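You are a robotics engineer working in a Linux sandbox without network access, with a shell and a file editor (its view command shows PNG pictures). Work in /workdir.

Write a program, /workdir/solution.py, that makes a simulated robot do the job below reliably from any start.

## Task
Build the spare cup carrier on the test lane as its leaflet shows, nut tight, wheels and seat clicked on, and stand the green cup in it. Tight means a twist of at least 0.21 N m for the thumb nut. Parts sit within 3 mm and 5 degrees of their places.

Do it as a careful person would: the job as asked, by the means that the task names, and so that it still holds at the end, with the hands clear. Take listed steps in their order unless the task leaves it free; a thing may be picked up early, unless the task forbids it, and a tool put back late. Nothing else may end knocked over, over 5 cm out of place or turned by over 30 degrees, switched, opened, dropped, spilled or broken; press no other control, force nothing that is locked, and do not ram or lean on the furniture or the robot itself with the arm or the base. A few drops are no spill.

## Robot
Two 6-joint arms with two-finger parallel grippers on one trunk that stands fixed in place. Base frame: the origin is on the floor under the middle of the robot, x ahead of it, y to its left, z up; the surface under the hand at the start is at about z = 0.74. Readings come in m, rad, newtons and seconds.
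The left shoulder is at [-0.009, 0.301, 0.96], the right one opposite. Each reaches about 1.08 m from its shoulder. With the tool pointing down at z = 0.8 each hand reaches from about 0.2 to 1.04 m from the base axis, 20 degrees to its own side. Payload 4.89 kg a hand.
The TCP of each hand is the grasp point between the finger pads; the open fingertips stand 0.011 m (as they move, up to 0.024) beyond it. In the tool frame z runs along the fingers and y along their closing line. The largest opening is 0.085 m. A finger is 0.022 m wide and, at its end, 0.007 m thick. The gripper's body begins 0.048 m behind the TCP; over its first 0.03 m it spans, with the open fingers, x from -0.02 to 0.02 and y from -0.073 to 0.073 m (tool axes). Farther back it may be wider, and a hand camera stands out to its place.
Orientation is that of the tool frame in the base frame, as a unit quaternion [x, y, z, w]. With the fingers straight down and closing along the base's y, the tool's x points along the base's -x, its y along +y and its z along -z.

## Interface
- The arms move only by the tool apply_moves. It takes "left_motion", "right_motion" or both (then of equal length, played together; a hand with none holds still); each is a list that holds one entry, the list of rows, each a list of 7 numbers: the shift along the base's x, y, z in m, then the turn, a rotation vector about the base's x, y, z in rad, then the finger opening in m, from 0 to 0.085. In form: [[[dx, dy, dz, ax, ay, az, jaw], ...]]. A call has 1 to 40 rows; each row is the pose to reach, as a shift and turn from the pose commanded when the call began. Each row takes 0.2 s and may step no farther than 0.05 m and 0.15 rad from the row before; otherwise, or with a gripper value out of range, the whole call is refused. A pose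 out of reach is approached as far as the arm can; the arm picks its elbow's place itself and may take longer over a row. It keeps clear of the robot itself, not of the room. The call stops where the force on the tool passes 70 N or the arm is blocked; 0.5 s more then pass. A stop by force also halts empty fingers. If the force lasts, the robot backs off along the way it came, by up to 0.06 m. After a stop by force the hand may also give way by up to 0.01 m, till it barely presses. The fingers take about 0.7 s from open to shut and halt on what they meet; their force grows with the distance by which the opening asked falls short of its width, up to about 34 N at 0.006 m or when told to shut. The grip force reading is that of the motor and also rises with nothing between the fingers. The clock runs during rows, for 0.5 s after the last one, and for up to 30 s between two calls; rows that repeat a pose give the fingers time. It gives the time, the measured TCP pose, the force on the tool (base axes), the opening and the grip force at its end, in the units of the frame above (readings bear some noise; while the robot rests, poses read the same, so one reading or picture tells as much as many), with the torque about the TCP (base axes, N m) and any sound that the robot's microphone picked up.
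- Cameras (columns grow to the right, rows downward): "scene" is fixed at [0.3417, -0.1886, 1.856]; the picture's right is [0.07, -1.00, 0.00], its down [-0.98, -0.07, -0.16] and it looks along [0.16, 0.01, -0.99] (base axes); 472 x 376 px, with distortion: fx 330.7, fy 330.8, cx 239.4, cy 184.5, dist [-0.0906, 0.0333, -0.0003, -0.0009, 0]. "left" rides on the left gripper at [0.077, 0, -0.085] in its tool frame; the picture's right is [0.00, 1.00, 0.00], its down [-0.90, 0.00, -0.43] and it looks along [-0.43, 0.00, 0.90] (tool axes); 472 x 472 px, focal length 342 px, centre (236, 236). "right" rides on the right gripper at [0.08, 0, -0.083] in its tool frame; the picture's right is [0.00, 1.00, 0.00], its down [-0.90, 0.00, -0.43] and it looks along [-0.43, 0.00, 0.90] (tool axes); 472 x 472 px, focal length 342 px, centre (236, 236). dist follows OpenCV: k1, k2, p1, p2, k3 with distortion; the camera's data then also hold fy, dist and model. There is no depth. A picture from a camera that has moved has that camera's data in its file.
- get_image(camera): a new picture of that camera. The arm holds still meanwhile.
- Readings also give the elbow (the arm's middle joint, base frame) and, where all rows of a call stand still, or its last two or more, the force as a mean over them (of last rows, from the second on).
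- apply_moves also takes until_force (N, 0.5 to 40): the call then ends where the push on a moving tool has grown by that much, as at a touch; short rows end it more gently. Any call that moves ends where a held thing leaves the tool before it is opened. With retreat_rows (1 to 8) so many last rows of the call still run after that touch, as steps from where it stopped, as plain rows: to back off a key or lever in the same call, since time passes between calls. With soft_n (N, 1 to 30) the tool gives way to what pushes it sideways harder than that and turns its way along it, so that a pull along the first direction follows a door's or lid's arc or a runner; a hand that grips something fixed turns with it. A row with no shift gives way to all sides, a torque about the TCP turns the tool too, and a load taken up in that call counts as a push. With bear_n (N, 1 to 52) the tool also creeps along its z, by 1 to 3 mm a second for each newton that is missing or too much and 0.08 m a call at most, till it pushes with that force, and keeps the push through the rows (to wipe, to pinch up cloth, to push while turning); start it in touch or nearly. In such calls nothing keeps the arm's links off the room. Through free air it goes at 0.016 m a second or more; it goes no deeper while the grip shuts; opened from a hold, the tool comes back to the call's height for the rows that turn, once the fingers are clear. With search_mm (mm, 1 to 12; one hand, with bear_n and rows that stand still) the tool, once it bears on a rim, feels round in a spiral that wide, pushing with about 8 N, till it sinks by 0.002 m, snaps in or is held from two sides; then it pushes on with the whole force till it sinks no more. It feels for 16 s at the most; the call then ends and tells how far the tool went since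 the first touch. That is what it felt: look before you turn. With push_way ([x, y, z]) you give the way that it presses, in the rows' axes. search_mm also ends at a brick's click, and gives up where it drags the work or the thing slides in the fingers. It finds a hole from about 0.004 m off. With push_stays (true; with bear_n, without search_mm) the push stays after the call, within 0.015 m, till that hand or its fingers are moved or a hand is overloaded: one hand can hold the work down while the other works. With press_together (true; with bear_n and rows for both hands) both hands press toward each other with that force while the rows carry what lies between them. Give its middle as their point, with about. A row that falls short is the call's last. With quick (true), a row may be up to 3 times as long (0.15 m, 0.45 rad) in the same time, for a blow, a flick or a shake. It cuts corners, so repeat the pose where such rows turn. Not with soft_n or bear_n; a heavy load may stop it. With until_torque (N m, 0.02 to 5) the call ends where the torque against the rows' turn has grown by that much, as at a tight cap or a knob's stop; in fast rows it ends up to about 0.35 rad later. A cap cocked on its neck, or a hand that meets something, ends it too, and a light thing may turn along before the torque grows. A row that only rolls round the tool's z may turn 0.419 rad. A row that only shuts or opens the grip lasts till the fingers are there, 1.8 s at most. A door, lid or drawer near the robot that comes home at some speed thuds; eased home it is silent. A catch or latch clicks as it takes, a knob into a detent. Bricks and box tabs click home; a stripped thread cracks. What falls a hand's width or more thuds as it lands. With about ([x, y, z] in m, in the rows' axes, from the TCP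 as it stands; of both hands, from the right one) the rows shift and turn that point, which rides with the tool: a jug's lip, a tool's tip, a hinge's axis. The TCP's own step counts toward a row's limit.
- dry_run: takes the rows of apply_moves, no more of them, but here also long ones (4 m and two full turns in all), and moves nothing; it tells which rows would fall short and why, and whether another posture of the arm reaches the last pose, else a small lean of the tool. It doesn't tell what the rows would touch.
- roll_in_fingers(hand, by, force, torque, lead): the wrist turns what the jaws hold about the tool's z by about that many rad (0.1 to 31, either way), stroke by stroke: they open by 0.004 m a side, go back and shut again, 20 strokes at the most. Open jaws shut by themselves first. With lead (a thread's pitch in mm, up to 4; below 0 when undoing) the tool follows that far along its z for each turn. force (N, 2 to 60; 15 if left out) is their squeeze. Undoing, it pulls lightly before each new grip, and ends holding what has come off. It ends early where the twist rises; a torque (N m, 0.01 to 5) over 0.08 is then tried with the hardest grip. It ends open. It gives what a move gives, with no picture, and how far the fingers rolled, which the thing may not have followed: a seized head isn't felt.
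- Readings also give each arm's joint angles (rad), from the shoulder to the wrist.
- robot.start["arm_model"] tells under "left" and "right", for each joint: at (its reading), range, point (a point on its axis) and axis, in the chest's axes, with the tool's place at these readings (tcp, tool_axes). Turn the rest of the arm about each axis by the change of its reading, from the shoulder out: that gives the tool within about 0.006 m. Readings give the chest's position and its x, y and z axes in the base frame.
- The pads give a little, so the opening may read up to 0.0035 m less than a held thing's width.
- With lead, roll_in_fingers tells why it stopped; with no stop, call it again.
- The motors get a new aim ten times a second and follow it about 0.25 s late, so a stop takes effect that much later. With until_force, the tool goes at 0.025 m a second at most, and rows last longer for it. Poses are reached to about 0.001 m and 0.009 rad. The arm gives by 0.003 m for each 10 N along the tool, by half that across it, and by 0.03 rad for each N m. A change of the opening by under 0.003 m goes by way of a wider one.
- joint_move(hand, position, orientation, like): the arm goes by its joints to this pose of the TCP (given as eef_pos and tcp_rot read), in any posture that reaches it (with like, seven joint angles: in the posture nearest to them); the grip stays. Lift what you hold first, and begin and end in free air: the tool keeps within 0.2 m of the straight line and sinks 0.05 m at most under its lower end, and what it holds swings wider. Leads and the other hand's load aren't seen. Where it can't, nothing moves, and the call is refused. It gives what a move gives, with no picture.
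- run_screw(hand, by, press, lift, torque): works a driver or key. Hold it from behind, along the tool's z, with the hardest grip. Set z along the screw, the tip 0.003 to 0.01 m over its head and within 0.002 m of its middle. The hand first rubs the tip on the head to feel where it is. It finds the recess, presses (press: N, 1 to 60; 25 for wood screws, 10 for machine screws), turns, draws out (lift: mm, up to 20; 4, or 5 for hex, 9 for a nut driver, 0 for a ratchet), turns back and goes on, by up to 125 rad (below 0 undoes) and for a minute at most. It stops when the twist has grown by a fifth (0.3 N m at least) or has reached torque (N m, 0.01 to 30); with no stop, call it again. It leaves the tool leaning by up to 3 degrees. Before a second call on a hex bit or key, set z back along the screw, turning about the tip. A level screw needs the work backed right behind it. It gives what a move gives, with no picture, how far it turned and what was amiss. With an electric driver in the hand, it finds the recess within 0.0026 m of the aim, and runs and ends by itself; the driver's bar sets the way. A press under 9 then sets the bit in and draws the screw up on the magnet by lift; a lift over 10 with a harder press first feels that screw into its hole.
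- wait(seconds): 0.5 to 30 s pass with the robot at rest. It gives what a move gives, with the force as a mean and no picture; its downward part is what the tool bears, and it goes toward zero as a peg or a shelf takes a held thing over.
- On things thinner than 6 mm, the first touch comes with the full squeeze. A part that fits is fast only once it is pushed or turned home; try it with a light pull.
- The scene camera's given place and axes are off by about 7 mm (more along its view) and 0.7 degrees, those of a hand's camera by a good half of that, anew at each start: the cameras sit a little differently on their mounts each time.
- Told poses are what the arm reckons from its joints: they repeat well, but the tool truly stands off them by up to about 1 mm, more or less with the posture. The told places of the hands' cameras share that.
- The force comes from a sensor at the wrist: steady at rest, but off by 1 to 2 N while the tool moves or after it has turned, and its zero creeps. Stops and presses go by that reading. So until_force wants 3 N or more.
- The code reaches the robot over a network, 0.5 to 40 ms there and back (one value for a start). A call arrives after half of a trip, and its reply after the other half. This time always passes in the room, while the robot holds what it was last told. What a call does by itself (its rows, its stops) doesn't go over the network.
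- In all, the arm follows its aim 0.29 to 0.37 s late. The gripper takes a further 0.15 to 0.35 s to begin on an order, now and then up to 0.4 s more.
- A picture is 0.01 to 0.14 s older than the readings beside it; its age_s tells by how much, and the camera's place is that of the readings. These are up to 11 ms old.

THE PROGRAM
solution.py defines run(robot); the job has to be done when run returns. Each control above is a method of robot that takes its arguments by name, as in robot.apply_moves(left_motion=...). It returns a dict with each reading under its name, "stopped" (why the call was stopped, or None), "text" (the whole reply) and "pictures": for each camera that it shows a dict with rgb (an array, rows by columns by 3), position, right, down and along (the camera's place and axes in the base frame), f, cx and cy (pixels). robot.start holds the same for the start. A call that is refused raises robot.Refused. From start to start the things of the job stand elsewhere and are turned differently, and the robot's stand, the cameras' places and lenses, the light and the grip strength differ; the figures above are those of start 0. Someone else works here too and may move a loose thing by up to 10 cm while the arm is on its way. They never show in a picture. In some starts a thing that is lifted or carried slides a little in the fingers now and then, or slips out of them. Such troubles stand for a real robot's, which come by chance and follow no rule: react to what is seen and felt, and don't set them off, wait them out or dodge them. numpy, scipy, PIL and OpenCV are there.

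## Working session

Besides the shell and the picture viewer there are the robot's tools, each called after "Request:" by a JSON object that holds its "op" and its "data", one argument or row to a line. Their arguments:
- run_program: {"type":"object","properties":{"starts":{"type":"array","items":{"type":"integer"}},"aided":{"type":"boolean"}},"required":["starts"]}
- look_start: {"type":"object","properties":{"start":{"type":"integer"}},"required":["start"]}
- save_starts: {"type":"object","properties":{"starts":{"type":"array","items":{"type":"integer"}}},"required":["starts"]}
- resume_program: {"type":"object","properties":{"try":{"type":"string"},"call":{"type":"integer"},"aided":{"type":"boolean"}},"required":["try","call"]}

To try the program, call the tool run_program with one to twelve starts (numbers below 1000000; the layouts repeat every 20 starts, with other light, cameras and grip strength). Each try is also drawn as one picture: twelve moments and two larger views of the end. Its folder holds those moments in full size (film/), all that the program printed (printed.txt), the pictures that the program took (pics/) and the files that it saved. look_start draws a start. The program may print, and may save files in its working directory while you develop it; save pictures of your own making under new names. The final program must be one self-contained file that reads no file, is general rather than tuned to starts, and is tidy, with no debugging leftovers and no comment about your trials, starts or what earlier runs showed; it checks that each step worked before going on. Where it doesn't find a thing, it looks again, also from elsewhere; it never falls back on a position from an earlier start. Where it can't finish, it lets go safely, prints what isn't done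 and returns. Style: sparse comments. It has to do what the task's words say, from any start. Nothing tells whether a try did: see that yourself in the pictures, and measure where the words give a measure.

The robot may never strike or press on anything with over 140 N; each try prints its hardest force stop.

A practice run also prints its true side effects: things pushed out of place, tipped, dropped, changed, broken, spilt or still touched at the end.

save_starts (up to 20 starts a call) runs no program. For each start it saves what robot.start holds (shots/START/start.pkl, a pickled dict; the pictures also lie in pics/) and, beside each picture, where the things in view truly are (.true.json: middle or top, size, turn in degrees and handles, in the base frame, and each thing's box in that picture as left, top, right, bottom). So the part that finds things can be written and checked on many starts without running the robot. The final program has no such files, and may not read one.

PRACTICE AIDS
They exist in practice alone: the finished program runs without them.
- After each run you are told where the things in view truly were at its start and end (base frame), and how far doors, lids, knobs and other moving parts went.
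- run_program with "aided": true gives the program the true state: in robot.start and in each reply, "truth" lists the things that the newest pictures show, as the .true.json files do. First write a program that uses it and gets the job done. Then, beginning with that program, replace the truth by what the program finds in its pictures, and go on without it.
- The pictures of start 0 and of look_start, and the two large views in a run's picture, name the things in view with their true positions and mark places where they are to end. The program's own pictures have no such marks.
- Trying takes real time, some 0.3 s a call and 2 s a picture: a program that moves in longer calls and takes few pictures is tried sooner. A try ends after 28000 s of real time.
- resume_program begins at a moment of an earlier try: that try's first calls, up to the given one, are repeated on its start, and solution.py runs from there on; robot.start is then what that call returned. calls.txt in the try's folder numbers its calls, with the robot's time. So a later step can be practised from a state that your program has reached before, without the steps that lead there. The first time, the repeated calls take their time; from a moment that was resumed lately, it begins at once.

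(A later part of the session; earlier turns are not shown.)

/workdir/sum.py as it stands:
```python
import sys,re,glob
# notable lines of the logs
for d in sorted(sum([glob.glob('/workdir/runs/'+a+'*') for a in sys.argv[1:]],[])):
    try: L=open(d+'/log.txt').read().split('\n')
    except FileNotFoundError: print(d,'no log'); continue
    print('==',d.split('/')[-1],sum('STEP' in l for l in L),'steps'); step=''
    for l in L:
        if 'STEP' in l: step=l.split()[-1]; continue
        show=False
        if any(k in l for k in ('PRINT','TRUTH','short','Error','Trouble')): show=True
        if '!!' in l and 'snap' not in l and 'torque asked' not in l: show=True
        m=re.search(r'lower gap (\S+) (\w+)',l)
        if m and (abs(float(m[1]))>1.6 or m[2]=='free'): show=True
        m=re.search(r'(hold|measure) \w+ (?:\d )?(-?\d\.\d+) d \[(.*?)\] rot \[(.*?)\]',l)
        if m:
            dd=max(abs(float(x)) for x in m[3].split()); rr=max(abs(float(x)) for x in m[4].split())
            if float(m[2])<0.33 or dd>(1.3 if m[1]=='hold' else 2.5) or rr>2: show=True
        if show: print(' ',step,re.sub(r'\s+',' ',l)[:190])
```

Request:
{"op": "run_program", "data": {
  "starts": [1,2,3,4,5,6],
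  "aided": true
}}

```text
start 1: the program ran to its end; ended at 644 s after 296 calls; force stops 0; side effects: none; picture: runs/014_start1/film.png
truly, at the start (base frame, m): belt clamp middle [0.422, -0.422, 0.761], turned -164.0 degrees; carrier sled middle [0.63, 0.077, 0.761], turned 51.0 degrees; drum seal middle [0.808, -0.09, 0.752], turned -88.0 degrees; carrier drum middle [0.868, 0.167, 0.759], turned 1.0 degrees; ballast weight middle [0.583, -0.361, 0.751], turned -28.0 degrees; sensor slug middle [0.588, -0.538, 0.753], turned -20.0 degrees; ballast weight middle [0.982, -0.435, 0.751], turned 115.0 degrees; sensor slug middle [0.52, -0.337, 0.753], turned -76.0 degrees; test cup middle [0.885, -0.434, 0.793], turned -99.0 degrees; guide wheel middle [0.525, -0.147, 0.747], turned -72.0 degrees; guide wheel middle [0.766, -0.406, 0.747], turned -107.0 degrees; guide wheel middle [0.606, -0.295, 0.747], turned -139.0 degrees; guide wheel middle [0.836, -0.541, 0.747], turned -165.0 degrees; thumb nut middle [0.663, -0.498, 0.747], turned -59.0 degrees; cup seat middle [0.822, -0.245, 0.754], turned 90.0 degrees; seal rest middle [0.808, -0.09, 0.745], turned -88.0 degrees
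truly, at the end (base frame, m): belt clamp middle [0.682, -0.14, 0.775], turned -89.0 degrees; carrier sled middle [0.682, -0.141, 0.785], turned 90.0 degrees; carrier drum middle [0.682, -0.141, 0.795], turned -90.0 degrees; ballast weight middle [0.681, -0.107, 0.791], turned -5.0 degrees; sensor slug middle [0.588, -0.538, 0.753], turned -20.0 degrees; ballast weight middle [0.982, -0.435, 0.751], turned 115.0 degrees; sensor slug middle [0.52, -0.337, 0.753], turned -76.0 degrees; test cup middle [0.885, -0.434, 0.793], turned -99.0 degrees; guide wheel middle [0.731, -0.08, 0.78], turned -72.0 degrees; guide wheel middle [0.632, -0.081, 0.779], turned -78.0 degrees; guide wheel middle [0.633, -0.201, 0.78], turned -132.0 degrees; guide wheel middle [0.732, -0.2, 0.78], turned -167.0 degrees; thumb nut middle [0.682, -0.141, 0.801], turned -48.0 degrees; cup seat middle [0.822, -0.245, 0.754], turned 90.0 degrees; seal rest middle [0.809, -0.091, 0.745], turned -88.0 degrees; carrier leaflet middle [0.994, -0.14, 0.873], turned -90.0 degrees
there is no way to grip the weight
AttributeError: 'NoneType' object has no attribute 'arm'
calls 296 sim 644 cpu 80

start 2: the program ran to its end; ended at 373 s after 230 calls; force stops 0; side effects: none; picture: runs/014_start2/film.png
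truly, at the start (base frame, m): belt clamp middle [0.751, -0.303, 0.761], turned 93.0 degrees; carrier sled middle [0.769, 0.156, 0.761], turned -40.0 degrees; drum seal middle [0.964, -0.092, 0.752], turned -113.0 degrees; carrier drum middle [0.941, 0.143, 0.759], turned 88.0 degrees; ballast weight middle [0.703, -0.344, 0.751], turned -166.0 degrees; sensor slug middle [0.633, -0.182, 0.753], turned 86.0 degrees; ballast weight middle [0.853, -0.423, 0.751], turned -28.0 degrees; sensor slug middle [0.748, -0.08, 0.753], turned 76.0 degrees; test cup middle [1.035, -0.445, 0.793], turned -52.0 degrees; guide wheel middle [0.697, -0.441, 0.747], turned -20.0 degrees; guide wheel middle [0.66, -0.119, 0.747], turned 52.0 degrees; guide wheel middle [0.745, -0.039, 0.747], turned -52.0 degrees; guide wheel middle [0.692, -0.167, 0.747], turned -29.0 degrees; thumb nut middle [0.895, -0.493, 0.747], turned 177.0 degrees; cup seat middle [0.929, -0.265, 0.754], turned 120.0 degrees; orange valve cap middle [0.762, 0.42, 0.756], turned 90.0 degrees
truly, at the end (base frame, m): carrier sled middle [0.846, -0.093, 0.801], turned -90.0 degrees; drum seal middle [0.84, -0.094, 0.797], turned -139.0 degrees; carrier drum middle [0.844, -0.095, 0.819], turned 91.0 degrees; ballast weight middle [0.703, -0.344, 0.751], turned -166.0 degrees; sensor slug middle [0.633, -0.182, 0.753], turned 86.0 degrees; ballast weight middle [0.853, -0.423, 0.751], turned -28.0 degrees; sensor slug middle [0.748, -0.08, 0.753], turned 76.0 degrees; test cup middle [1.035, -0.445, 0.793], turned -52.0 degrees; guide wheel middle [0.856, -0.034, 0.796], turned 152.0 degrees; guide wheel middle [0.858, -0.234, 0.751], turned -118.0 degrees; guide wheel middle [0.797, -0.032, 0.792], turned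 -50.0 degrees; guide wheel middle [0.856, -0.153, 0.761], turned -95.0 degrees; thumb nut middle [0.895, -0.493, 0.747], turned 177.0 degrees; cup seat middle [0.929, -0.265, 0.754], turned 120.0 degrees; seal rest middle [0.965, -0.091, 0.745], turned -113.0 degrees; carrier leaflet middle [1.144, -0.09, 0.873], turned -90.0 degrees
the left hand finds no place to look from
<run_path>.Trouble: the left hand finds no place to look from
calls 230 sim 373 cpu 69

start 3: the program ran to its end; ended at 706 s after 347 calls; force stops 0; side effects: none; picture: runs/014_start3/film.png
truly, at the start (base frame, m): belt clamp middle [0.479, -0.467, 0.761], turned -6.0 degrees; carrier sled middle [0.566, 0.181, 0.761], turned -172.0 degrees; drum seal middle [0.809, 0.033, 0.752], turned -120.0 degrees; carrier drum middle [0.767, 0.203, 0.759], turned -176.0 degrees; ballast weight middle [0.571, 0.025, 0.751], turned -25.0 degrees; sensor slug middle [0.91, -0.436, 0.753], turned -151.0 degrees; ballast weight middle [0.618, -0.426, 0.751], turned -49.0 degrees; sensor slug middle [0.573, -0.584, 0.753], turned 37.0 degrees; test cup middle [0.565, -0.276, 0.793], turned 53.0 degrees; guide wheel middle [0.821, -0.558, 0.747], turned -132.0 degrees; guide wheel middle [0.693, -0.407, 0.747], turned -83.0 degrees; guide wheel middle [0.669, -0.362, 0.747], turned 171.0 degrees; guide wheel middle [0.713, -0.548, 0.747], turned 84.0 degrees; thumb nut middle [0.555, -0.157, 0.747], turned 179.0 degrees; cup seat middle [0.8, -0.29, 0.754], turned 102.0 degrees; seal rest middle [0.809, 0.033, 0.745], turned -120.0 degrees
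truly, at the end (base frame, m): belt clamp middle [0.682, -0.14, 0.775], turned 89.0 degrees; carrier sled middle [0.683, -0.139, 0.785], turned 89.0 degrees; carrier drum middle [0.682, -0.14, 0.795], turned 88.0 degrees; ballast weight middle [0.683, -0.107, 0.791], turned -33.0 degrees; sensor slug middle [0.645, -0.139, 0.793], turned -130.0 degrees; ballast weight middle [0.683, -0.173, 0.791], turned -25.0 degrees; sensor slug middle [0.573, -0.584, 0.753], turned 37.0 degrees; test cup middle [0.565, -0.276, 0.793], turned 53.0 degrees; guide wheel middle [0.731, -0.201, 0.78], turned -109.0 degrees; guide wheel middle [0.634, -0.078, 0.78], turned -49.0 degrees; guide wheel middle [0.734, -0.081, 0.78], turned -164.0 degrees; guide wheel middle [0.631, -0.198, 0.78], turned 110.0 degrees; thumb nut middle [0.683, -0.139, 0.801], turned 163.0 degrees; cup seat middle [0.8, -0.29, 0.754], turned 102.0 degrees; orange valve cap middle [0.612, 0.37, 0.756], turned 90.0 degrees
the right arm did not get through (stopped in row 8 (right hand): the held thing left the tool; the commanded pose is now the measured one)
the right arm finds no free way
<run_path>.Trouble: the right arm finds no free way
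calls 347 sim 706 cpu 80

start 4: the program ran to its end; ended at 101 s after 52 calls; force stops 0; side effects: none; picture: runs/014_start4/film.png
truly, at the start (base frame, m): belt clamp middle [0.625, -0.575, 0.761], turned -16.0 degrees; carrier sled middle [0.459, 0.014, 0.761], turned 83.0 degrees; drum seal middle [0.708, -0.097, 0.752], turned -91.0 degrees; carrier drum middle [0.688, 0.175, 0.759], turned 167.0 degrees; ballast weight middle [0.55, -0.346, 0.751], turned -65.0 degrees; sensor slug middle [0.382, -0.415, 0.753], turned 6.0 degrees; ballast weight middle [0.489, -0.465, 0.751], turned 162.0 degrees; sensor slug middle [0.427, -0.124, 0.753], turned -68.0 degrees; test cup middle [0.714, -0.48, 0.793], turned 19.0 degrees; guide wheel middle [0.379, -0.491, 0.747], turned -97.0 degrees; guide wheel middle [0.314, -0.518, 0.747], turned 49.0 degrees; guide wheel middle [0.527, -0.27, 0.747], turned 157.0 degrees; guide wheel middle [0.57, -0.446, 0.747], turned 121.0 degrees; thumb nut middle [0.495, -0.321, 0.747], turned -115.0 degrees; cup seat middle [0.707, -0.297, 0.754], turned 73.0 degrees; seal rest middle [0.708, -0.097, 0.745], turned -91.0 degrees
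truly, at the end (base frame, m): belt clamp middle [0.625, -0.575, 0.761], turned -16.0 degrees; carrier sled middle [0.459, 0.014, 0.761], turned 83.0 degrees; drum seal middle [0.708, -0.097, 0.752], turned -91.0 degrees; carrier drum middle [0.688, 0.175, 0.759], turned 167.0 degrees; ballast weight middle [0.55, -0.346, 0.751], turned -65.0 degrees; sensor slug middle [0.382, -0.415, 0.753], turned 6.0 degrees; ballast weight middle [0.489, -0.465, 0.751], turned 162.0 degrees; sensor slug middle [0.427, -0.124, 0.753], turned -68.0 degrees; test cup middle [0.714, -0.48, 0.793], turned 19.0 degrees; guide wheel middle [0.379, -0.491, 0.747], turned -97.0 degrees; guide wheel middle [0.314, -0.518, 0.747], turned 49.0 degrees; guide wheel middle [0.527, -0.27, 0.747], turned 157.0 degrees; guide wheel middle [0.57, -0.446, 0.747], turned 121.0 degrees; thumb nut middle [0.495, -0.321, 0.747], turned -115.0 degrees; cup seat middle [0.707, -0.297, 0.754], turned 73.0 degrees; orange valve cap middle [0.512, 0.37, 0.756], turned 90.0 degrees
there is no way to grip the clamp
AttributeError: 'NoneType' object has no attribute 'arm'
calls 52 sim 101 cpu 56

start 5: the program ran to its end; ended at 686 s after 326 calls; force stops 0; side effects: none; picture: runs/014_start5/film.png
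truly, at the start (base frame, m): belt clamp middle [0.465, -0.45, 0.761], turned 118.0 degrees; carrier sled middle [0.55, 0.199, 0.761], turned -16.0 degrees; drum seal middle [0.772, 0.034, 0.752], turned -79.0 degrees; carrier drum middle [0.763, 0.298, 0.759], turned -77.0 degrees; ballast weight middle [0.733, -0.115, 0.751], turned 78.0 degrees; sensor slug middle [0.554, -0.526, 0.753], turned 118.0 degrees; ballast weight middle [0.49, -0.054, 0.751], turned -72.0 degrees; sensor slug middle [0.841, -0.344, 0.753], turned 17.0 degrees; test cup middle [0.745, -0.473, 0.793], turned -64.0 degrees; guide wheel middle [0.457, -0.138, 0.747], turned -85.0 degrees; guide wheel middle [0.574, -0.452, 0.747], turned -3.0 degrees; guide wheel middle [0.513, -0.223, 0.747], turned 6.0 degrees; guide wheel middle [0.719, -0.183, 0.747], turned -122.0 degrees; thumb nut middle [0.57, -0.332, 0.747], turned -177.0 degrees; cup seat middle [0.707, -0.298, 0.754], turned 90.0 degrees; seal rest middle [0.772, 0.034, 0.745], turned -79.0 degrees
truly, at the end (base frame, m): belt clamp middle [0.632, -0.09, 0.775], turned 90.0 degrees; carrier sled middle [0.632, -0.09, 0.785], turned -90.0 degrees; carrier drum middle [0.632, -0.09, 0.795], turned -89.0 degrees; ballast weight middle [0.633, -0.058, 0.791], turned 152.0 degrees; sensor slug middle [0.554, -0.526, 0.753], turned 118.0 degrees; ballast weight middle [0.633, -0.123, 0.791], turned -88.0 degrees; sensor slug middle [0.67, -0.089, 0.793], turned 40.0 degrees; test cup middle [0.745, -0.473, 0.793], turned -64.0 degrees; guide wheel middle [0.583, -0.15, 0.779], turned -92.0 degrees; guide wheel middle [0.682, -0.03, 0.779], turned 21.0 degrees; guide wheel middle [0.582, -0.03, 0.779], turned -107.0 degrees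; thumb nut middle [0.632, -0.09, 0.801], turned -172.0 degrees; cup seat middle [0.707, -0.298, 0.754], turned 90.0 degrees; orange valve cap middle [0.562, 0.42, 0.756], turned 90.0 degrees; yellow valve cap middle [0.562, 0.48, 0.756], turned 90.0 degrees
the right arm finds no free way
<run_path>.Trouble: the right arm finds no free way
calls 326 sim 686 cpu 78

start 6: the program ran to its end; ended at 805 s after 402 calls; force stops 0; side effects: none; picture: runs/014_start6/film.png
truly, at the start (base frame, m): belt clamp middle [0.613, -0.416, 0.761], turned -167.0 degrees; carrier sled middle [0.416, 0.166, 0.761], turned 168.0 degrees; drum seal middle [0.712, 0.009, 0.752], turned -82.0 degrees; carrier drum middle [0.726, 0.214, 0.759], turned -173.0 degrees; ballast weight middle [0.753, -0.315, 0.751], turned -70.0 degrees; sensor slug middle [0.646, -0.501, 0.753], turned 158.0 degrees; ballast weight middle [0.337, -0.364, 0.751], turned -73.0 degrees; sensor slug middle [0.458, -0.188, 0.753], turned 141.0 degrees; test cup middle [0.551, -0.51, 0.793], turned 15.0 degrees; guide wheel middle [0.611, -0.325, 0.747], turned -100.0 degrees; guide wheel middle [0.44, -0.324, 0.747], turned -18.0 degrees; guide wheel middle [0.726, -0.452, 0.747], turned 102.0 degrees; guide wheel middle [0.51, -0.323, 0.747], turned -102.0 degrees; thumb nut middle [0.553, -0.269, 0.747], turned -71.0 degrees; cup seat middle [0.712, -0.185, 0.754], turned 85.0 degrees; seal rest middle [0.712, 0.009, 0.745], turned -82.0 degrees
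truly, at the end (base frame, m): belt clamp middle [0.582, -0.09, 0.776], turned -89.0 degrees; carrier sled middle [0.581, -0.09, 0.785], turned 91.0 degrees; carrier drum middle [0.581, -0.09, 0.795], turned 91.0 degrees; ballast weight middle [0.581, -0.057, 0.791], turned -49.0 degrees; test cup middle [0.581, -0.091, 0.872], turned 50.0 degrees; guide wheel middle [0.53, -0.031, 0.779], turned -71.0 degrees; guide wheel middle [0.63, -0.03, 0.779], turned 12.0 degrees; guide wheel middle [0.532, -0.151, 0.78], turned -72.0 degrees; thumb nut middle [0.581, -0.09, 0.801], turned -70.0 degrees; cup seat middle [0.581, -0.09, 0.823], turned 95.0 degrees; orange valve cap middle [0.512, 0.42, 0.756], turned 90.0 degrees; pilot lens middle [0.607, 0.42, 0.751], turned 90.0 degrees
the wheel is not where it was seen
calls 402 sim 805 cpu 85
```

```bash
cd /workdir; python3 sum.py 014
```

```text
== 014_start1 12 steps
   [24 p12 54s] short 8 d [0.67 1.43 0.22] rot [ 0.12 -0.01 0.14] [521. -66. 997.] [0.5 0.36 0. 1.58 2.04 1.28 1.91] ["left joints allow a turn about the tool's z of: [4.887, -1.047]"]
   [25 p12 55s] short 3 d [0.67 1.33 0.32] rot [ 0.28 -0.02 0.14] [521. -66. 997.] [0.5 0.36 0. 1.58 2.04 1.28 1.91] ["left joints allow a turn about the tool's z of: [4.887, -1.047]"]
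  clamp [68 p31 158s] hold clamp 0.69 d [-0.2 -1.42 0.12] rot [-0.05 -0.17 0.38] w 25.9/25.9
  clamp [70 p31 162s] lower gap 5.9 touch [0.4 0. 0.4]
  clamp [74 p32 167s] TRUTH clamp [ 682. -140. 775.] tilt 0 off [-1.2 -0.1 -6.1] in tool [681. -76. 862.]
  sled [92 p38 194s] lower gap -3.0 touch [0.5 0.4 0. ]
  wheel [99 p40 203s] short 4 d [ 0.48 -1.36 0.43] rot [-0.07 0.34 -0.01] [691. -55. 886.] [ 0.34 0.66 0. 1.35 2. 1.57 -0.06] ["right joints allow a turn about the tool's z of: [2.967, -2.967]"]
  wheel [100 p40 204s] short 3 d [ 0.48 -1.36 0.43] rot [-0.07 0.34 -0.01] [691. -55. 886.] [ 0.34 0.66 0. 1.35 2. 1.57 -0.06] ["right joints allow a turn about the tool's z of: [2.967, -2.967]"]
  wheel [120 p46 233s] TRUTH clamp [ 681. -140. 775.] tilt 0 off [-1.2 -0.4 -3.1] in tool [691. -55. 860.]
  wheel [138 p52 254s] lower gap 12.1 touch [-0.6 -0.4 1.1]
  wheel [142 p53 258s] TRUTH wheel [731. -80. 780.] tilt 0 off [-0.2 -0.9 -9.6] in tool [794. -61. 872.]
  wheel [144 p54 260s] measure wheel 2 0.20 d [ 0.04 -1.08 -0.35] rot [-0.01 -0. 0. ] lane [ 60.01 -48.1 42.29] 
  wheel [160 p59 277s] lower gap 10.9 touch [0.4 1. 0.7]
  wheel [164 p60 282s] TRUTH wheel [ 631. -201. 780.] tilt 0 off [-0. -0.8 -9.7] in tool [ 697. -192. 872.]
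  wheel [166 p61 283s] measure wheel 2 0.16 d [-0.02 0.02 -0.6 ] rot [-0. -0.01 0. ] lane [-60.53 51.54 42.33] 
  wheel [183 p66 312s] lower gap 11.1 touch [-0.7 0.2 0.7]
  wheel [187 p67 316s] TRUTH wheel [ 731. -200. 780.] tilt 0 off [ -2.3 -1. -10. ] in tool [ 667. -163. 873.]
  wheel [189 p68 317s] measure wheel 2 0.25 d [-3.13 0.43 -0.42] rot [-0. -0.01 0. ] lane [-58.4 -47.74 42.69] 
  seal [205 p73 343s] lower gap 2.2 touch [0.4 0. 1.4]
  seal [209 p74 348s] TRUTH wheel [732. -81. 780.] tilt 0 off [ 0.8 -0.9 -9.3] in tool [670. -57. 885.]
  seal [209 p74 348s] TRUTH wheel [ 632. -200. 780.] tilt 0 off [ 1. 0.2 -9.1] in tool [670. -57. 885.]
  seal [209 p74 348s] TRUTH wheel [ 732. -200. 780.] tilt 0 off [ 1.8 -1.4 -9.6] in tool [670. -57. 885.]
  drum [232 p81 387s] TRUTH wheel [ 632. -201. 780.] tilt 0 off [ 1. -0.8 -9.1] in tool [ 739. -127. 928.]
  nut [272 p91 612s] TRUTH wheel [ 633. -201. 780.] tilt 0 off [ 2. -0.8 -9.1] in tool [ 744. -115. 890.]
  weight [290 p97 638s] lower gap -2.4 touch [0.3 0.1 0.7]
  weight [296 p99 644s] PRINT there is no way to grip the weight
  weight  raise Trouble(f'there is no way to grip the {thing.kind}')
  weight <run_path>.Trouble: there is no way to grip the weight
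  step) AttributeError: 'NoneType' object has no attribute 'arm'
== 014_start2 9 steps
  clamp [69 p31 155s] hold clamp 0.65 d [-1.83 -0.08 0.05] rot [-0.03 -0.55 0.58] w 26.0/26.0
  clamp [71 p31 159s] lower gap 5.1 touch [0. 0.1 0.9]
  clamp [75 p32 163s] TRUTH clamp [843. -91. 779.] tilt 26 off [10.7 -0.7 -1.9] in tool [831. -27. 862.]
  clamp [77 p33 165s] measure clamp 2 0.21 d [ 2.78 -0.22 -0.11] rot [ 0.06 0.03 -0.51] lane [-0.11 -3.88 19.37] -0.6
  sled [81 p35 168s] measure clamp 2 0.19 d [ 0.57 -0.31 -0.55] rot [ 0.01 -0.02 -0.09] lane [-0.42 -4.45 18.81] -0.7
  sled [91 p38 182s] hold sled 0.29 d [-1.22 0.07 0.01] rot [-0.87 -0.29 -0.06] w 15.5/15.5
  sled [93 p38 186s] lower gap 28.8 touch [ 0.2 -0.7 0.4]
  sled [97 p39 190s] TRUTH clamp [864. -91. 769.] tilt 85 off [ 28.4 -0.2 -11.3] in tool [819. -26. 941.]
  sled [97 p39 190s] TRUTH sled [846. -93. 801.] tilt 5 off [ 9.1 -2.1 -17.6] in tool [819. -26. 941.]
  sled [99 p40 191s] measure sled 2 0.22 d [ 4.78 -4.18 0.46] rot [ 0.06 -0.03 -0.24] lane [ -4.96 -10.71 58.1 ] -1.1
  wheel [103 p42 197s] measure sled 2 0.14 d [ 4.67 -3.05 -1.98] rot [-0.07 -0.04 0.26] lane [ -7.97 -15.41 56.11] -0.9
  wheel [115 p45 215s] lower gap -7.2 free [0.4 0. 0.4]
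  wheel [119 p46 220s] TRUTH wheel [ 858. -234. 751.] tilt 90 off [-37.2 -74.4 -52.7] in tool [ 888. -110. 906.]
  wheel [121 p47 221s] measure wheel 2 0.09 d [-2.85 -1.53 -0.26] rot [ 0. -0.01 0.01] lane [-70.71 -61.72 55.67] 
  wheel [125 p49 224s] measure sled 2 0.07 d [-0.45 -2.77 -0.05] rot [-0.12 0.03 0.82] lane [-10.74 -14.97 56.05] -0.0
  wheel [137 p52 240s] lower gap -6.8 free [-0.1 -0.8 -0.3]
  wheel [141 p53 245s] TRUTH wheel [ 856. -153. 761.] tilt 180 off [-36.4 8.2 -42.5] in tool [ 860. -151. 891.]
  wheel [143 p54 247s] measure wheel 2 0.02 d [ 1.64 -3.84 0.2 ] rot [ 0.01 0. -0. ] lane [-74.68 33.72 55.86] 
  wheel [148 p56 254s] measure sled 2 0.10 d [-0.41 4.19 0.36] rot [ 0.03 0.01 -0.26] lane [ -6.56 -14.54 56.42] -0.3
  wheel [158 p59 270s] hold wheel 0.56 d [-1.78 -0.02 0. ] rot [0.04 0.32 0.01] w 22.0/22.0
  wheel [160 p59 275s] lower gap -7.2 free [0.1 0.3 0.1]
  wheel [164 p60 280s] TRUTH wheel [858. -34. 796.] tilt 5 off [-38.7 3.6 -8.1] in tool [836. -12. 893.]
  wheel [166 p61 281s] measure wheel 2 0.17 d [-0.86 2.39 -0.2 ] rot [-0. -0.01 0.01] lane [ 55.29 -64.23 56.49] 
  wheel [171 p63 289s] measure sled 2 0.08 d [-0.28 2.99 -0.91] rot [-0.08 -0.08 0.1 ] lane [ -3.57 -14.24 55.52] -0.2
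  wheel [183 p66 306s] lower gap -6.9 free [ 0.1 -0.4 -0.8]
  wheel [187 p67 310s] TRUTH wheel [797. -32. 792.] tilt 5 off [ 1. 1. -10.4] in tool [861. -33. 889.]
  wheel [189 p68 311s] measure wheel 2 0.15 d [-0.75 1.79 -0.2 ] rot [-0. -0.01 -0. ] lane [58.57 36.34 55.03] 
  seal [193 p70 316s] measure sled 2 0.10 d [-4.16 -0.07 -0.66] rot [-0.04 0.16 -0.48] lane [ -3.66 -10.08 54.86] -0.7
  seal [205 p73 333s] lower gap -6.1 free [ 0.4 -0.7 1.8]
  seal [209 p74 338s] TRUTH seal [840. -93. 797.] tilt 10 off [-1.3 0.7 -1.5] in tool [ 867. -168. 915.]
  seal [209 p74 338s] TRUTH wheel [856. -33. 796.] tilt 5 off [-39.8 2.2 -7.9] in tool [ 867. -168. 915.]
  seal [211 p75 339s] measure seal 2 0.31 d [2.62 0.99 0.56] rot [ 0.02 -0. 0. ] lane [ -2.55 -12.8 56.06] 
  drum [216 p77 349s] measure sled 2 0.26 d [ 1.9 3.19 -3.26] rot [0.18 0.19 0.26] lane [ -0.45 -11.96 51.61] -0.4
  drum [228 p80 370s] lower gap 5.1 touch [-0.3 0. -0.7]
  drum [230 p80 373s] PRINT the left hand finds no place to look from
  step)  raise Trouble(f'the {arm.side} hand finds no place to look from')
  step) <run_path>.Trouble: the left hand finds no place to look from
== 014_start3 14 steps
  clamp [69 p31 163s] lower gap 5.7 touch [ 0. 0.1 -1. ]
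  clamp [73 p32 167s] TRUTH clamp [ 682. -140. 775.] tilt 0 off [-0.5 -0.2 -6. ] in tool [682. -74. 863.]
  sled [79 p35 174s] measure clamp 2 0.67 d [ 0.28 1.6 -3.91] rot [-0.04 -0.08 -0.17] lane [ 0.15 0.26 14.04] -0.1
  wheel [110 p44 222s] !! apply_moves stopped in row 8 (right hand): the held thing left the tool; the commanded pose is now the measured one
  wheel [110 p44 222s] PRINT the right arm did not get through (stopped in row 8 (right hand): the held thing left the tool; the commanded pose is now the measured one)
  wheel [111 p45 222s] TRUTH wheel [ 692. -405. 747.] tilt 0 off [ 22.2 -42.8 0.9] in tool [ 690. -381. 892.]
  wheel [133 p52 255s] lower gap 10.0 touch [ 0.3 -0.6 1. ]
  wheel [137 p53 259s] TRUTH wheel [633. -79. 780.] tilt 0 off [ 0.6 -0.2 -8.4] in tool [ 684. -118. 871.]
  wheel [139 p54 261s] measure wheel 2 0.13 d [-0.19 0.27 -0.62] rot [-0. 0. 0.] lane [60.97 49.89 40.87] 
  wheel [155 p59 282s] lower gap 10.3 touch [ 0.5 0.6 -0.5]
  wheel [159 p60 287s] TRUTH wheel [733. -79. 780.] tilt 0 off [-0.2 -0.3 -7.9] in tool [797. -62. 870.]
  wheel [161 p61 288s] measure wheel 2 0.17 d [-0.03 0.4 -0.64] rot [0.01 0.01 0. ] lane [ 61.54 -51.01 40.1 ] 
  wheel [177 p66 312s] lower gap 10.6 touch [-0.6 1.1 1.8]
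  wheel [181 p67 316s] TRUTH wheel [ 633. -199. 780.] tilt 0 off [-0.1 -0. -9.3] in tool [ 623. -130. 873.]
  wheel [199 p73 339s] lower gap 10.9 touch [-0.9 0.7 -0.1]
  wheel [203 p74 343s] TRUTH wheel [ 734. -200. 780.] tilt 0 off [ 0.2 -1.6 -10.2] in tool [ 752. -130. 875.]
  wheel [203 p74 343s] TRUTH wheel [633. -80. 780.] tilt 0 off [ 0.8 -1.5 -7.8] in tool [ 752. -130. 875.]
  wheel [205 p75 345s] measure wheel 2 0.06 d [ 0.65 0.59 -0.49] rot [-0.01 0.01 -0.01] lane [-58.01 -52.7 42.79] 
  seal [219 p80 363s] hold seal 0.25 d [-1.3 -0.32 -0.16] rot [-0.2 -0.14 -0.04] w 12.2/12.2
  seal [227 p82 375s] TRUTH wheel [ 633. -200. 780.] tilt 0 off [ 0.5 -1.9 -8.7] in tool [ 640. -113. 855.]
  nut [272 p95 600s] TRUTH wheel [ 730. -200. 780.] tilt 0 off [-4.4 -2.2 -9.7] in tool [ 748. -144. 890.]
  nut [272 p95 600s] TRUTH wheel [634. -77. 780.] tilt 0 off [ 1.8 1.5 -7.8] in tool [ 748. -144. 890.]
  nut [272 p95 600s] TRUTH wheel [734. -80. 780.] tilt 0 off [ 0.9 -1.7 -7.3] in tool [ 748. -144. 890.]
  nut [272 p95 600s] TRUTH wheel [ 630. -197. 780.] tilt 0 off [-2.5 1.1 -8.7] in tool [ 748. -144. 890.]
  nut [272 p95 600s] TRUTH nut [ 682. -139. 801.] tilt 0 off [-1.2 0.9 -3. ] in tool [ 748. -144. 890.]
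  weight [313 p108 659s] lower gap 2.2 touch [ 1.1 0.2 -0.7]
  weight [317 p109 663s] TRUTH wheel [635. -77. 780.] tilt 0 off [ 2.8 1.5 -7.8] in tool [ 689. -106. 891.]
  weight [317 p109 663s] TRUTH wheel [ 631. -197. 780.] tilt 0 off [-1.5 1.1 -8.7] in tool [ 689. -106. 891.]
  slug [339 p116 697s] TRUTH wheel [ 731. -201. 780.] tilt 0 off [-3.4 -3.2 -9.7] in tool [ 713. -131. 887.]
  slug [339 p116 697s] TRUTH wheel [634. -78. 780.] tilt 0 off [ 1.8 0.5 -7.8] in tool [ 713. -131. 887.]
  slug [339 p116 697s] TRUTH wheel [734. -81. 780.] tilt 0 off [ 0.9 -2.7 -7.3] in tool [ 713. -131. 887.]
  slug [339 p116 697s] TRUTH wheel [ 631. -198. 780.] tilt 0 off [-1.5 0.1 -8.7] in tool [ 713. -131. 887.]
  slug [347 p120 706s] PRINT the right arm finds no free way
  step)  raise Trouble(f'the {arm.side} arm finds no free way')
  step) <run_path>.Trouble: the right arm finds no free way
== 014_start4 2 steps
  clamp [52 p26 101s] PRINT there is no way to grip the clamp
  clamp  raise Trouble(f'there is no way to grip the {thing.kind}')
  clamp <run_path>.Trouble: there is no way to grip the clamp
  step) AttributeError: 'NoneType' object has no attribute 'arm'
== 014_start5 14 steps
  clamp [66 p31 154s] hold clamp 0.65 d [-1.31 0.27 -0.07] rot [ 0.28 -0.14 -0. ] w 26.0/26.0
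  wheel [178 p66 303s] lower gap 11.0 touch [0.5 0.4 0.2]
  wheel [182 p67 307s] TRUTH wheel [ 683. -150. 780.] tilt 0 off [ 0.8 0.2 -8.9] in tool [692. -83. 873.]
  wheel [184 p68 309s] measure wheel 2 0.22 d [ 0.68 0.35 -0.15] rot [-0. -0. 0.] lane [-59.74 -51.5 41.54] 
  nut [252 p88 579s] TRUTH wheel [ 682. -150. 780.] tilt 0 off [-0.9 -0.2 -8.7] in tool [676. -44. 890.]
  slug [326 p113 686s] PRINT the right arm finds no free way
  step)  raise Trouble(f'the {arm.side} arm finds no free way')
  step) <run_path>.Trouble: the right arm finds no free way
== 014_start6 15 steps
  clamp [68 p31 160s] lower gap 5.4 touch [-0.1 0. 0.2]
  clamp [72 p32 164s] TRUTH clamp [581. -90. 775.] tilt 0 off [-0.2 0. -5.9] in tool [581. -24. 863.]
  sled [78 p35 171s] measure clamp 2 0.72 d [-0. 1.46 -3.6 ] rot [-0.18 0.06 0.21] lane [ 0.72 0.42 14.03] 0.3
  wheel [156 p59 281s] lower gap 9.8 touch [ 0.1 -0.2 -0.3]
  wheel [160 p60 285s] TRUTH wheel [ 532. -151. 780.] tilt 0 off [ 0. -0.6 -8.2] in tool [ 594. -133. 871.]
  wheel [162 p61 286s] measure wheel 2 0.23 d [-0.23 -0.64 -0.78] rot [ 0. 0. -0.] lane [-60.98 50.09 40.26] 
  wheel [170 p65 296s] TRUTH wheel [ 682. -431. 747.] tilt 0 off [-45. 20.6 0.5] in tool [ 728. -449. 790.]
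  wheel [170 p65 296s] measure wheel 2 0.05 d [-0.14 -0.1 -0.15] rot [ 0. -0. 0.] lane [-362.31 -144.24 0.36] 
  wheel [170 p65 296s] PRINT the wheel is not where it was seen
  wheel [172 p66 298s] TRUTH wheel [ 656. -418. 747.] tilt 0 off [ 124.2 -267. -40.4] in tool [ 746. -416. 937.]
  seal [219 p81 373s] measure seal 2 0.75 d [-2.75 -1.13 -1.15] rot [ 0.01 -0.09 0.01] lane [-1.64 2.08 30.75] 
  nut [265 p94 606s] TRUTH wheel [ 533. -151. 780.] tilt 0 off [ 1.2 0. -7.4] in tool [ 637. -123. 890.]
  nut [265 p94 606s] TRUTH nut [582. -90. 801.] tilt 0 off [ 1.1 0.6 -3. ] in tool [ 637. -123. 890.]
  weight [268 p95 612s] short 15 d [-0.9 -0.6 -1.05] rot [-0.23 -0.11 -0.34] [ 350. 300. 1060.] [-0.05 -0.51 0. 2.16 1.65 1.57 -0.05] ["left joints allow a turn about the tool's z of: [2.967, -2.967]
  seat [371 p128 760s] hold seat 0.74 d [ 1.51 -0.28 0.13] rot [-0.13 0.22 0. ] w 15.7/15.7
  cup [385 p133 779s] measure cup 1 0.75 d [-0.32 0.02 2.85] rot [-0.09 -0.03 0. ] lane [-419.56 31.93 3.74] 
  cup [387 p134 780s] TRUTH cup [ 551. -510. 793.] tilt 0 off [ 0.2 -0.7 -3.1] in tool [ 532. -471. 887.]
  cup [393 p135 791s] TRUTH cup held [580. -92. 898.] tilt 1 off [-0.8 -2. -3. ] in tool [1.6 0.3 3.3]
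  cup [393 p135 791s] hold cup 0.47 d [ 1.5 -0.54 -0.35] rot [ 0.39 0.74 -0.02] w 5.1/5.1
  cup [395 p135 796s] lower gap 3.2 touch [-0.6 0.7 1.3]
  cup [399 p136 801s] TRUTH cup [581. -91. 872.] tilt 0 off [ 0.2 -1.2 -3.4] in tool [ 568. -12. 1022.]
```

```bash
cd /workdir && wc -l src/*.py && cat build.sh && cat src/a_geom.py src/b_parts.py
```

```text
  182 src/a_geom.py
   48 src/b_parts.py
  184 src/c_vision.py
  159 src/d_arm.py
  117 src/e_room.py
  202 src/f_bench.py
  116 src/g_scout.py
   73 src/h_grasps.py
  219 src/i_job.py
   87 src/z_debug.py
 1387 total
#!/bin/bash
# ./build.sh [final]
cd /workdir
if [ "$1" = final ]; then cat src/[a-y]_*.py > solution.py; else cat src/[a-z]_*.py > solution.py; fi
python3 -m py_compile solution.py && wc -l solution.py
"""Builds the spare cup carrier on the test lane and stands the green cup in it."""
import functools
import itertools

import cv2
import numpy as np
from scipy import ndimage
from scipy.optimize import least_squares
from scipy.spatial.transform import Rotation

MM = 0.001
TABLE = 0.74
UP = np.array([0.0, 0.0, 1.0])


def turn(vector):
    return cv2.Rodrigues(np.asarray(vector, float))[0]


def turn_of(matrix):
    return Rotation.from_matrix(matrix).as_rotvec()


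def spin(yaw):
    return turn(yaw * UP)


def wrap(angle, period=2 * np.pi):
    return (angle + period / 2) % period - period / 2


def norm(vector):
    return np.linalg.norm(vector, axis=-1)


class Pose:
    def __init__(self, p, R=None):
        self.p = np.array(p, float)
        self.R = np.eye(3) if R is None else R

    def __mul__(self, other):
        return Pose(self(other.p), self.R @ other.R)

    def __call__(self, points):
        return np.asarray(points) @ self.R.T + self.p

    def inv(self):
        return Pose(-self.p @ self.R, self.R.T)

    def moved(self, shift, rotvec=(0, 0, 0)):
        return Pose(self.p + shift, turn(rotvec) @ self.R)

    @property
    def yaw(self):
        return np.arctan2(self.R[1, 0], self.R[0, 0])

    @property
    def tilt(self):
        return np.arccos(np.clip(self.R[2, 2], -1, 1))


def circle(centre, radius, z):
    count = int(np.clip(radius / MM * 2.9, 18, 110))
    a = (np.arange(count) + 0.5) * 2 * np.pi / count
    c, s, o = np.cos(a), np.sin(a), np.zeros(count)
    return np.c_[centre[0] + radius * c, centre[1] + radius * s, z + o], np.c_[-s, c, o]


def segment(a, b):
    a, b = np.array(a, float), np.array(b, float)
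    count = int(np.clip(norm(b - a) / MM * 0.37, 2, 45))
    k = (np.arange(count)[:, None] + 0.5) / count
    return a + k * (b - a), np.tile((b - a) / norm(b - a), (count, 1))


class Tube:
    """An upright cylinder with a bore, in mm; foot and throat are its radii at the bottom if it tapers."""

    def __init__(self, r, z0, z1, at=(0, 0), bore=0, foot=None, throat=None, holes=()):
        self.r, self.z0, self.z1, self.bore = r * MM, z0 * MM, z1 * MM, bore * MM
        self.foot, self.throat = (foot or r) * MM, (throat or bore) * MM
        self.at = np.array(at) * MM
        self.holes = np.reshape(holes, (-1, 3)) * MM

    def gap(self, P):
        """Roughly the distance of points from the solid, below zero inside it."""
        z = P[..., 2]
        down = np.clip((self.z1 - z) / (self.z1 - self.z0), 0, 1)
        d = np.hypot(P[..., 0] - self.at[0], P[..., 1] - self.at[1])
        side = d - self.r - (self.foot - self.r) * down
        if self.bore:
            side = np.maximum(side, self.bore + (self.throat - self.bore) * down - d)
        return pierced(self, P, side)

    def outlines(self):
        rims = [circle(self.at, self.r, self.z1), circle(self.at, self.foot, self.z0)]
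        if self.bore:
            rims += [circle(self.at, self.bore, self.z1), circle(self.at, self.throat, self.z0)]
        return rims + [circle(h[:2], h[2], self.z1) for h in self.holes]

    def flanks(self, eye):
        away = eye[:2] - self.at
        slope = (self.r - self.foot) / (self.z1 - self.z0)
        level = self.foot + slope * (eye[2] - self.z0)
        if norm(away) < 1.3 * level or self.z1 - self.z0 < 7 * MM:
            return []
        lines = []
        for side in (-1, 1):
            a = np.arctan2(away[1], away[0]) + side * np.arccos(level / norm(away))
            out = np.array([np.cos(a), np.sin(a)])
            lines.append(segment([*(self.at + self.foot * out), self.z0], [*(self.at + self.r * out), self.z1]))
        return lines


class Slab:
    """An upright box given by its half sides, in mm."""

    def __init__(self, hx, hy, z0, z1, at=(0, 0), corner=0, holes=()):
        self.half, self.z0, self.z1 = np.array([hx, hy]) * MM, z0 * MM, z1 * MM
        self.at, self.corner = np.array(at) * MM, corner * MM
        self.holes = np.reshape(holes, (-1, 3)) * MM

    def gap(self, P):
        x = np.abs(P[..., 0] - self.at[0]) - self.half[0] + self.corner
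        y = np.abs(P[..., 1] - self.at[1]) - self.half[1] + self.corner
        side = np.hypot(np.maximum(x, 0), np.maximum(y, 0)) + np.minimum(np.maximum(x, y), 0)
        return pierced(self, P, side - self.corner)

    def outlines(self):
        (x, y), (hx, hy), c = self.at, self.half, self.corner
        lines = [circle(h[:2], h[2], self.z1) for h in self.holes]
        for z in (self.z1, self.z0) if self.z1 - self.z0 > 2 * MM else (self.z1,):
            for s in (-1, 1):
                lines.append(segment([x - hx + c, y + s * hy, z], [x + hx - c, y + s * hy, z]))
                lines.append(segment([x + s * hx, y - hy + c, z], [x + s * hx, y + hy - c, z]))
        return lines

    def flanks(self, eye):
        return []


def pierced(solid, P, side):
    for x, y, r in solid.holes:
        side = np.maximum(side, r - np.hypot(P[..., 0] - x, P[..., 1] - y))
    return np.maximum(side, np.maximum(solid.z0 - P[..., 2], P[..., 2] - solid.z1))


class Shape:
    def __init__(self, *solids, ray_steps=28):
        self.solids, self.ray_steps = solids, ray_steps
        self.rims = [line for s in solids for line in s.outlines()]
        self.points = np.vstack([P for P, _ in self.rims])
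        self.low, self.high = self.points[:, 2].min(), self.points[:, 2].max()
        self.tops = [(P, along) for s in solids for P, along in s.outlines()
                     if P[0, 2] == s.z1 and (self.gap(P + 1.5 * MM * UP) > 0.5 * MM).mean() > 0.5]
        self.reach = norm(self.points[:, :2]).max()
        self.round = all(isinstance(s, Tube) and not s.at.any() and not len(s.holes) for s in solids)

    def gap(self, P):
        return np.min([s.gap(P) for s in self.solids], axis=0)

    def hides(self, P, eye):
        """Which points this shape hides from the eye, all in its own frame."""
        ray = eye - P
        ray /= norm(ray)[:, None]
        middle = (self.high + self.low) / 2 * UP
        ball = np.hypot(self.reach, (self.high - self.low) / 2)
        along = np.sum((middle - P) * ray, axis=1)
        chord = np.sqrt(np.maximum(ball ** 2 - norm(middle - P) ** 2 + along ** 2, 0))
        first, last = np.maximum(along - chord, 0), along + chord
        rise = np.where(np.abs(ray[:, 2]) < 1e-6, 1e-6, ray[:, 2])
        ends = np.sort(np.c_[self.low - P[:, 2], self.high - P[:, 2]] / rise[:, None], axis=1)
        first, last = np.maximum(first, ends[:, 0]), np.minimum(last, ends[:, 1])
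        hidden = last > first
        if hidden.any():
            t = first[hidden, None] + (last - first)[hidden, None] * np.linspace(0.02, 0.98, self.ray_steps)
            hidden[hidden] = (self.gap(P[hidden, None] + t[..., None] * ray[hidden, None]) < -0.2 * MM).any(axis=1)
        return hidden

    def edges(self, eye):
        lines = self.rims + [line for s in self.solids for line in s.flanks(eye)]
        return np.vstack([p for p, _ in lines]), np.vstack([t for _, t in lines])


SIDES = (-1, 1)
CORNERS = [(60 * a, 50 * b) for a in SIDES for b in SIDES]
SHAPES = {
    'lane': Shape(Slab(112.5, 67, 0, 13.6),
                  *[Slab(112.5, 5, 14, 23.7, (0, 40 * s)) for s in SIDES],
                  *[Slab(112.5, 2, 14, 35, (0, 65 * s)) for s in SIDES],
                  Slab(112.3, 16, 13, 14.4),
                  *[Tube(2.8, 14.4, 20, (14 * s, 0)) for s in SIDES],
                  *[Slab(9.2, 11.3, 0, 3.5, (121.7 * s, 0)) for s in SIDES]),
    'clamp': Shape(Slab(45, 13, 0, 9.8, corner=4, holes=[(14 * s, 0, 3.7) for s in SIDES]),
                   *[Tube(5, 9.8, 41.8, (33 * s, 0)) for s in SIDES]),
    'sled': Shape(Slab(69.5, 59.5, 0, 6.4, corner=9, holes=[(33 * s, 0, 5.7) for s in SIDES]),
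                  Tube(44.1, 6.4, 8, bore=42.6), Tube(8, 6.6, 27.3), Tube(3.4, 27.3, 41),
                  *[Tube(2.9, 6.6, 19, at) for at in CORNERS]),
    'wheel': Shape(Tube(10.8, 0.7, 13.8, bore=3.7)),
    'seal': Shape(Tube(56.9, 0.3, 4.9, bore=45)),
    'drum': Shape(Tube(60.8, 0.8, 37.8, bore=56.8),
                  Tube(56.8, 0, 4.3, bore=8.5, holes=[(33 * s, 0, 5.8) for s in SIDES]),
                  Tube(12.7, 4.5, 17.8, bore=8.5),
                  *[Tube(10.4, 4.3, 9.8, (0, 38 * s), bore=8) for s in SIDES]),
    'nut': Shape(Tube(13.5, 0.4, 14, bore=4.6)),
    'weight': Shape(Tube(12.2, 0.2, 21.8, bore=6.1)),
    'slug': Shape(Tube(6.9, 0.6, 25.9)),
    'seat': Shape(Tube(56, 0, 6), Tube(60.8, 6, 7.7), Tube(46, 10.7, 28, bore=35.5, foot=47.5, throat=33.9)),
    'cup': Shape(Tube(44.7, 103.4, 105.4, bore=42.1), Tube(42.7, 0, 103.4, bore=41.8, foot=29.6, throat=28.7),
                 ray_steps=110),
    'rest': Shape(Tube(60, 0, 9)),
    'leaflet': Shape(Slab(155, 210, -1, 0, (155, 0))),
}


def fingertip(jaw):
    """How far the fingertips stand beyond the TCP."""
    return np.sqrt((57.15 * MM) ** 2 - (jaw / 2 - 5.5 * MM) ** 2) - 32.85 * MM


def finger_sections(jaw, side):
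    """Cross-sections of one finger and its links from the tip back, as corners in the tool frame."""
    tip, face = fingertip(jaw) / MM, jaw / 2 / MM
    inward = face - 6
    cuts = [(tip, 11, face, face + 7.5), (tip - 12, 11, face, face + 11), (tip - 37, 11, face, face + 14),
            (tip - 39, 14, face, face + 15), (tip - 45, 14, face, face + 28),
            (tip - 53, 14, face - 0.15 * inward, face + 33), (tip - 60, 19.5, face - 0.3 * inward, min(face + 40, 73)),
            (-78, 20, 6, 73)]
    return np.array([[(x, side * a, z), (x, side * b, z), (-x, side * b, z), (-x, side * a, z)]
                     for z, x, a, b in cuts]) * MM
```

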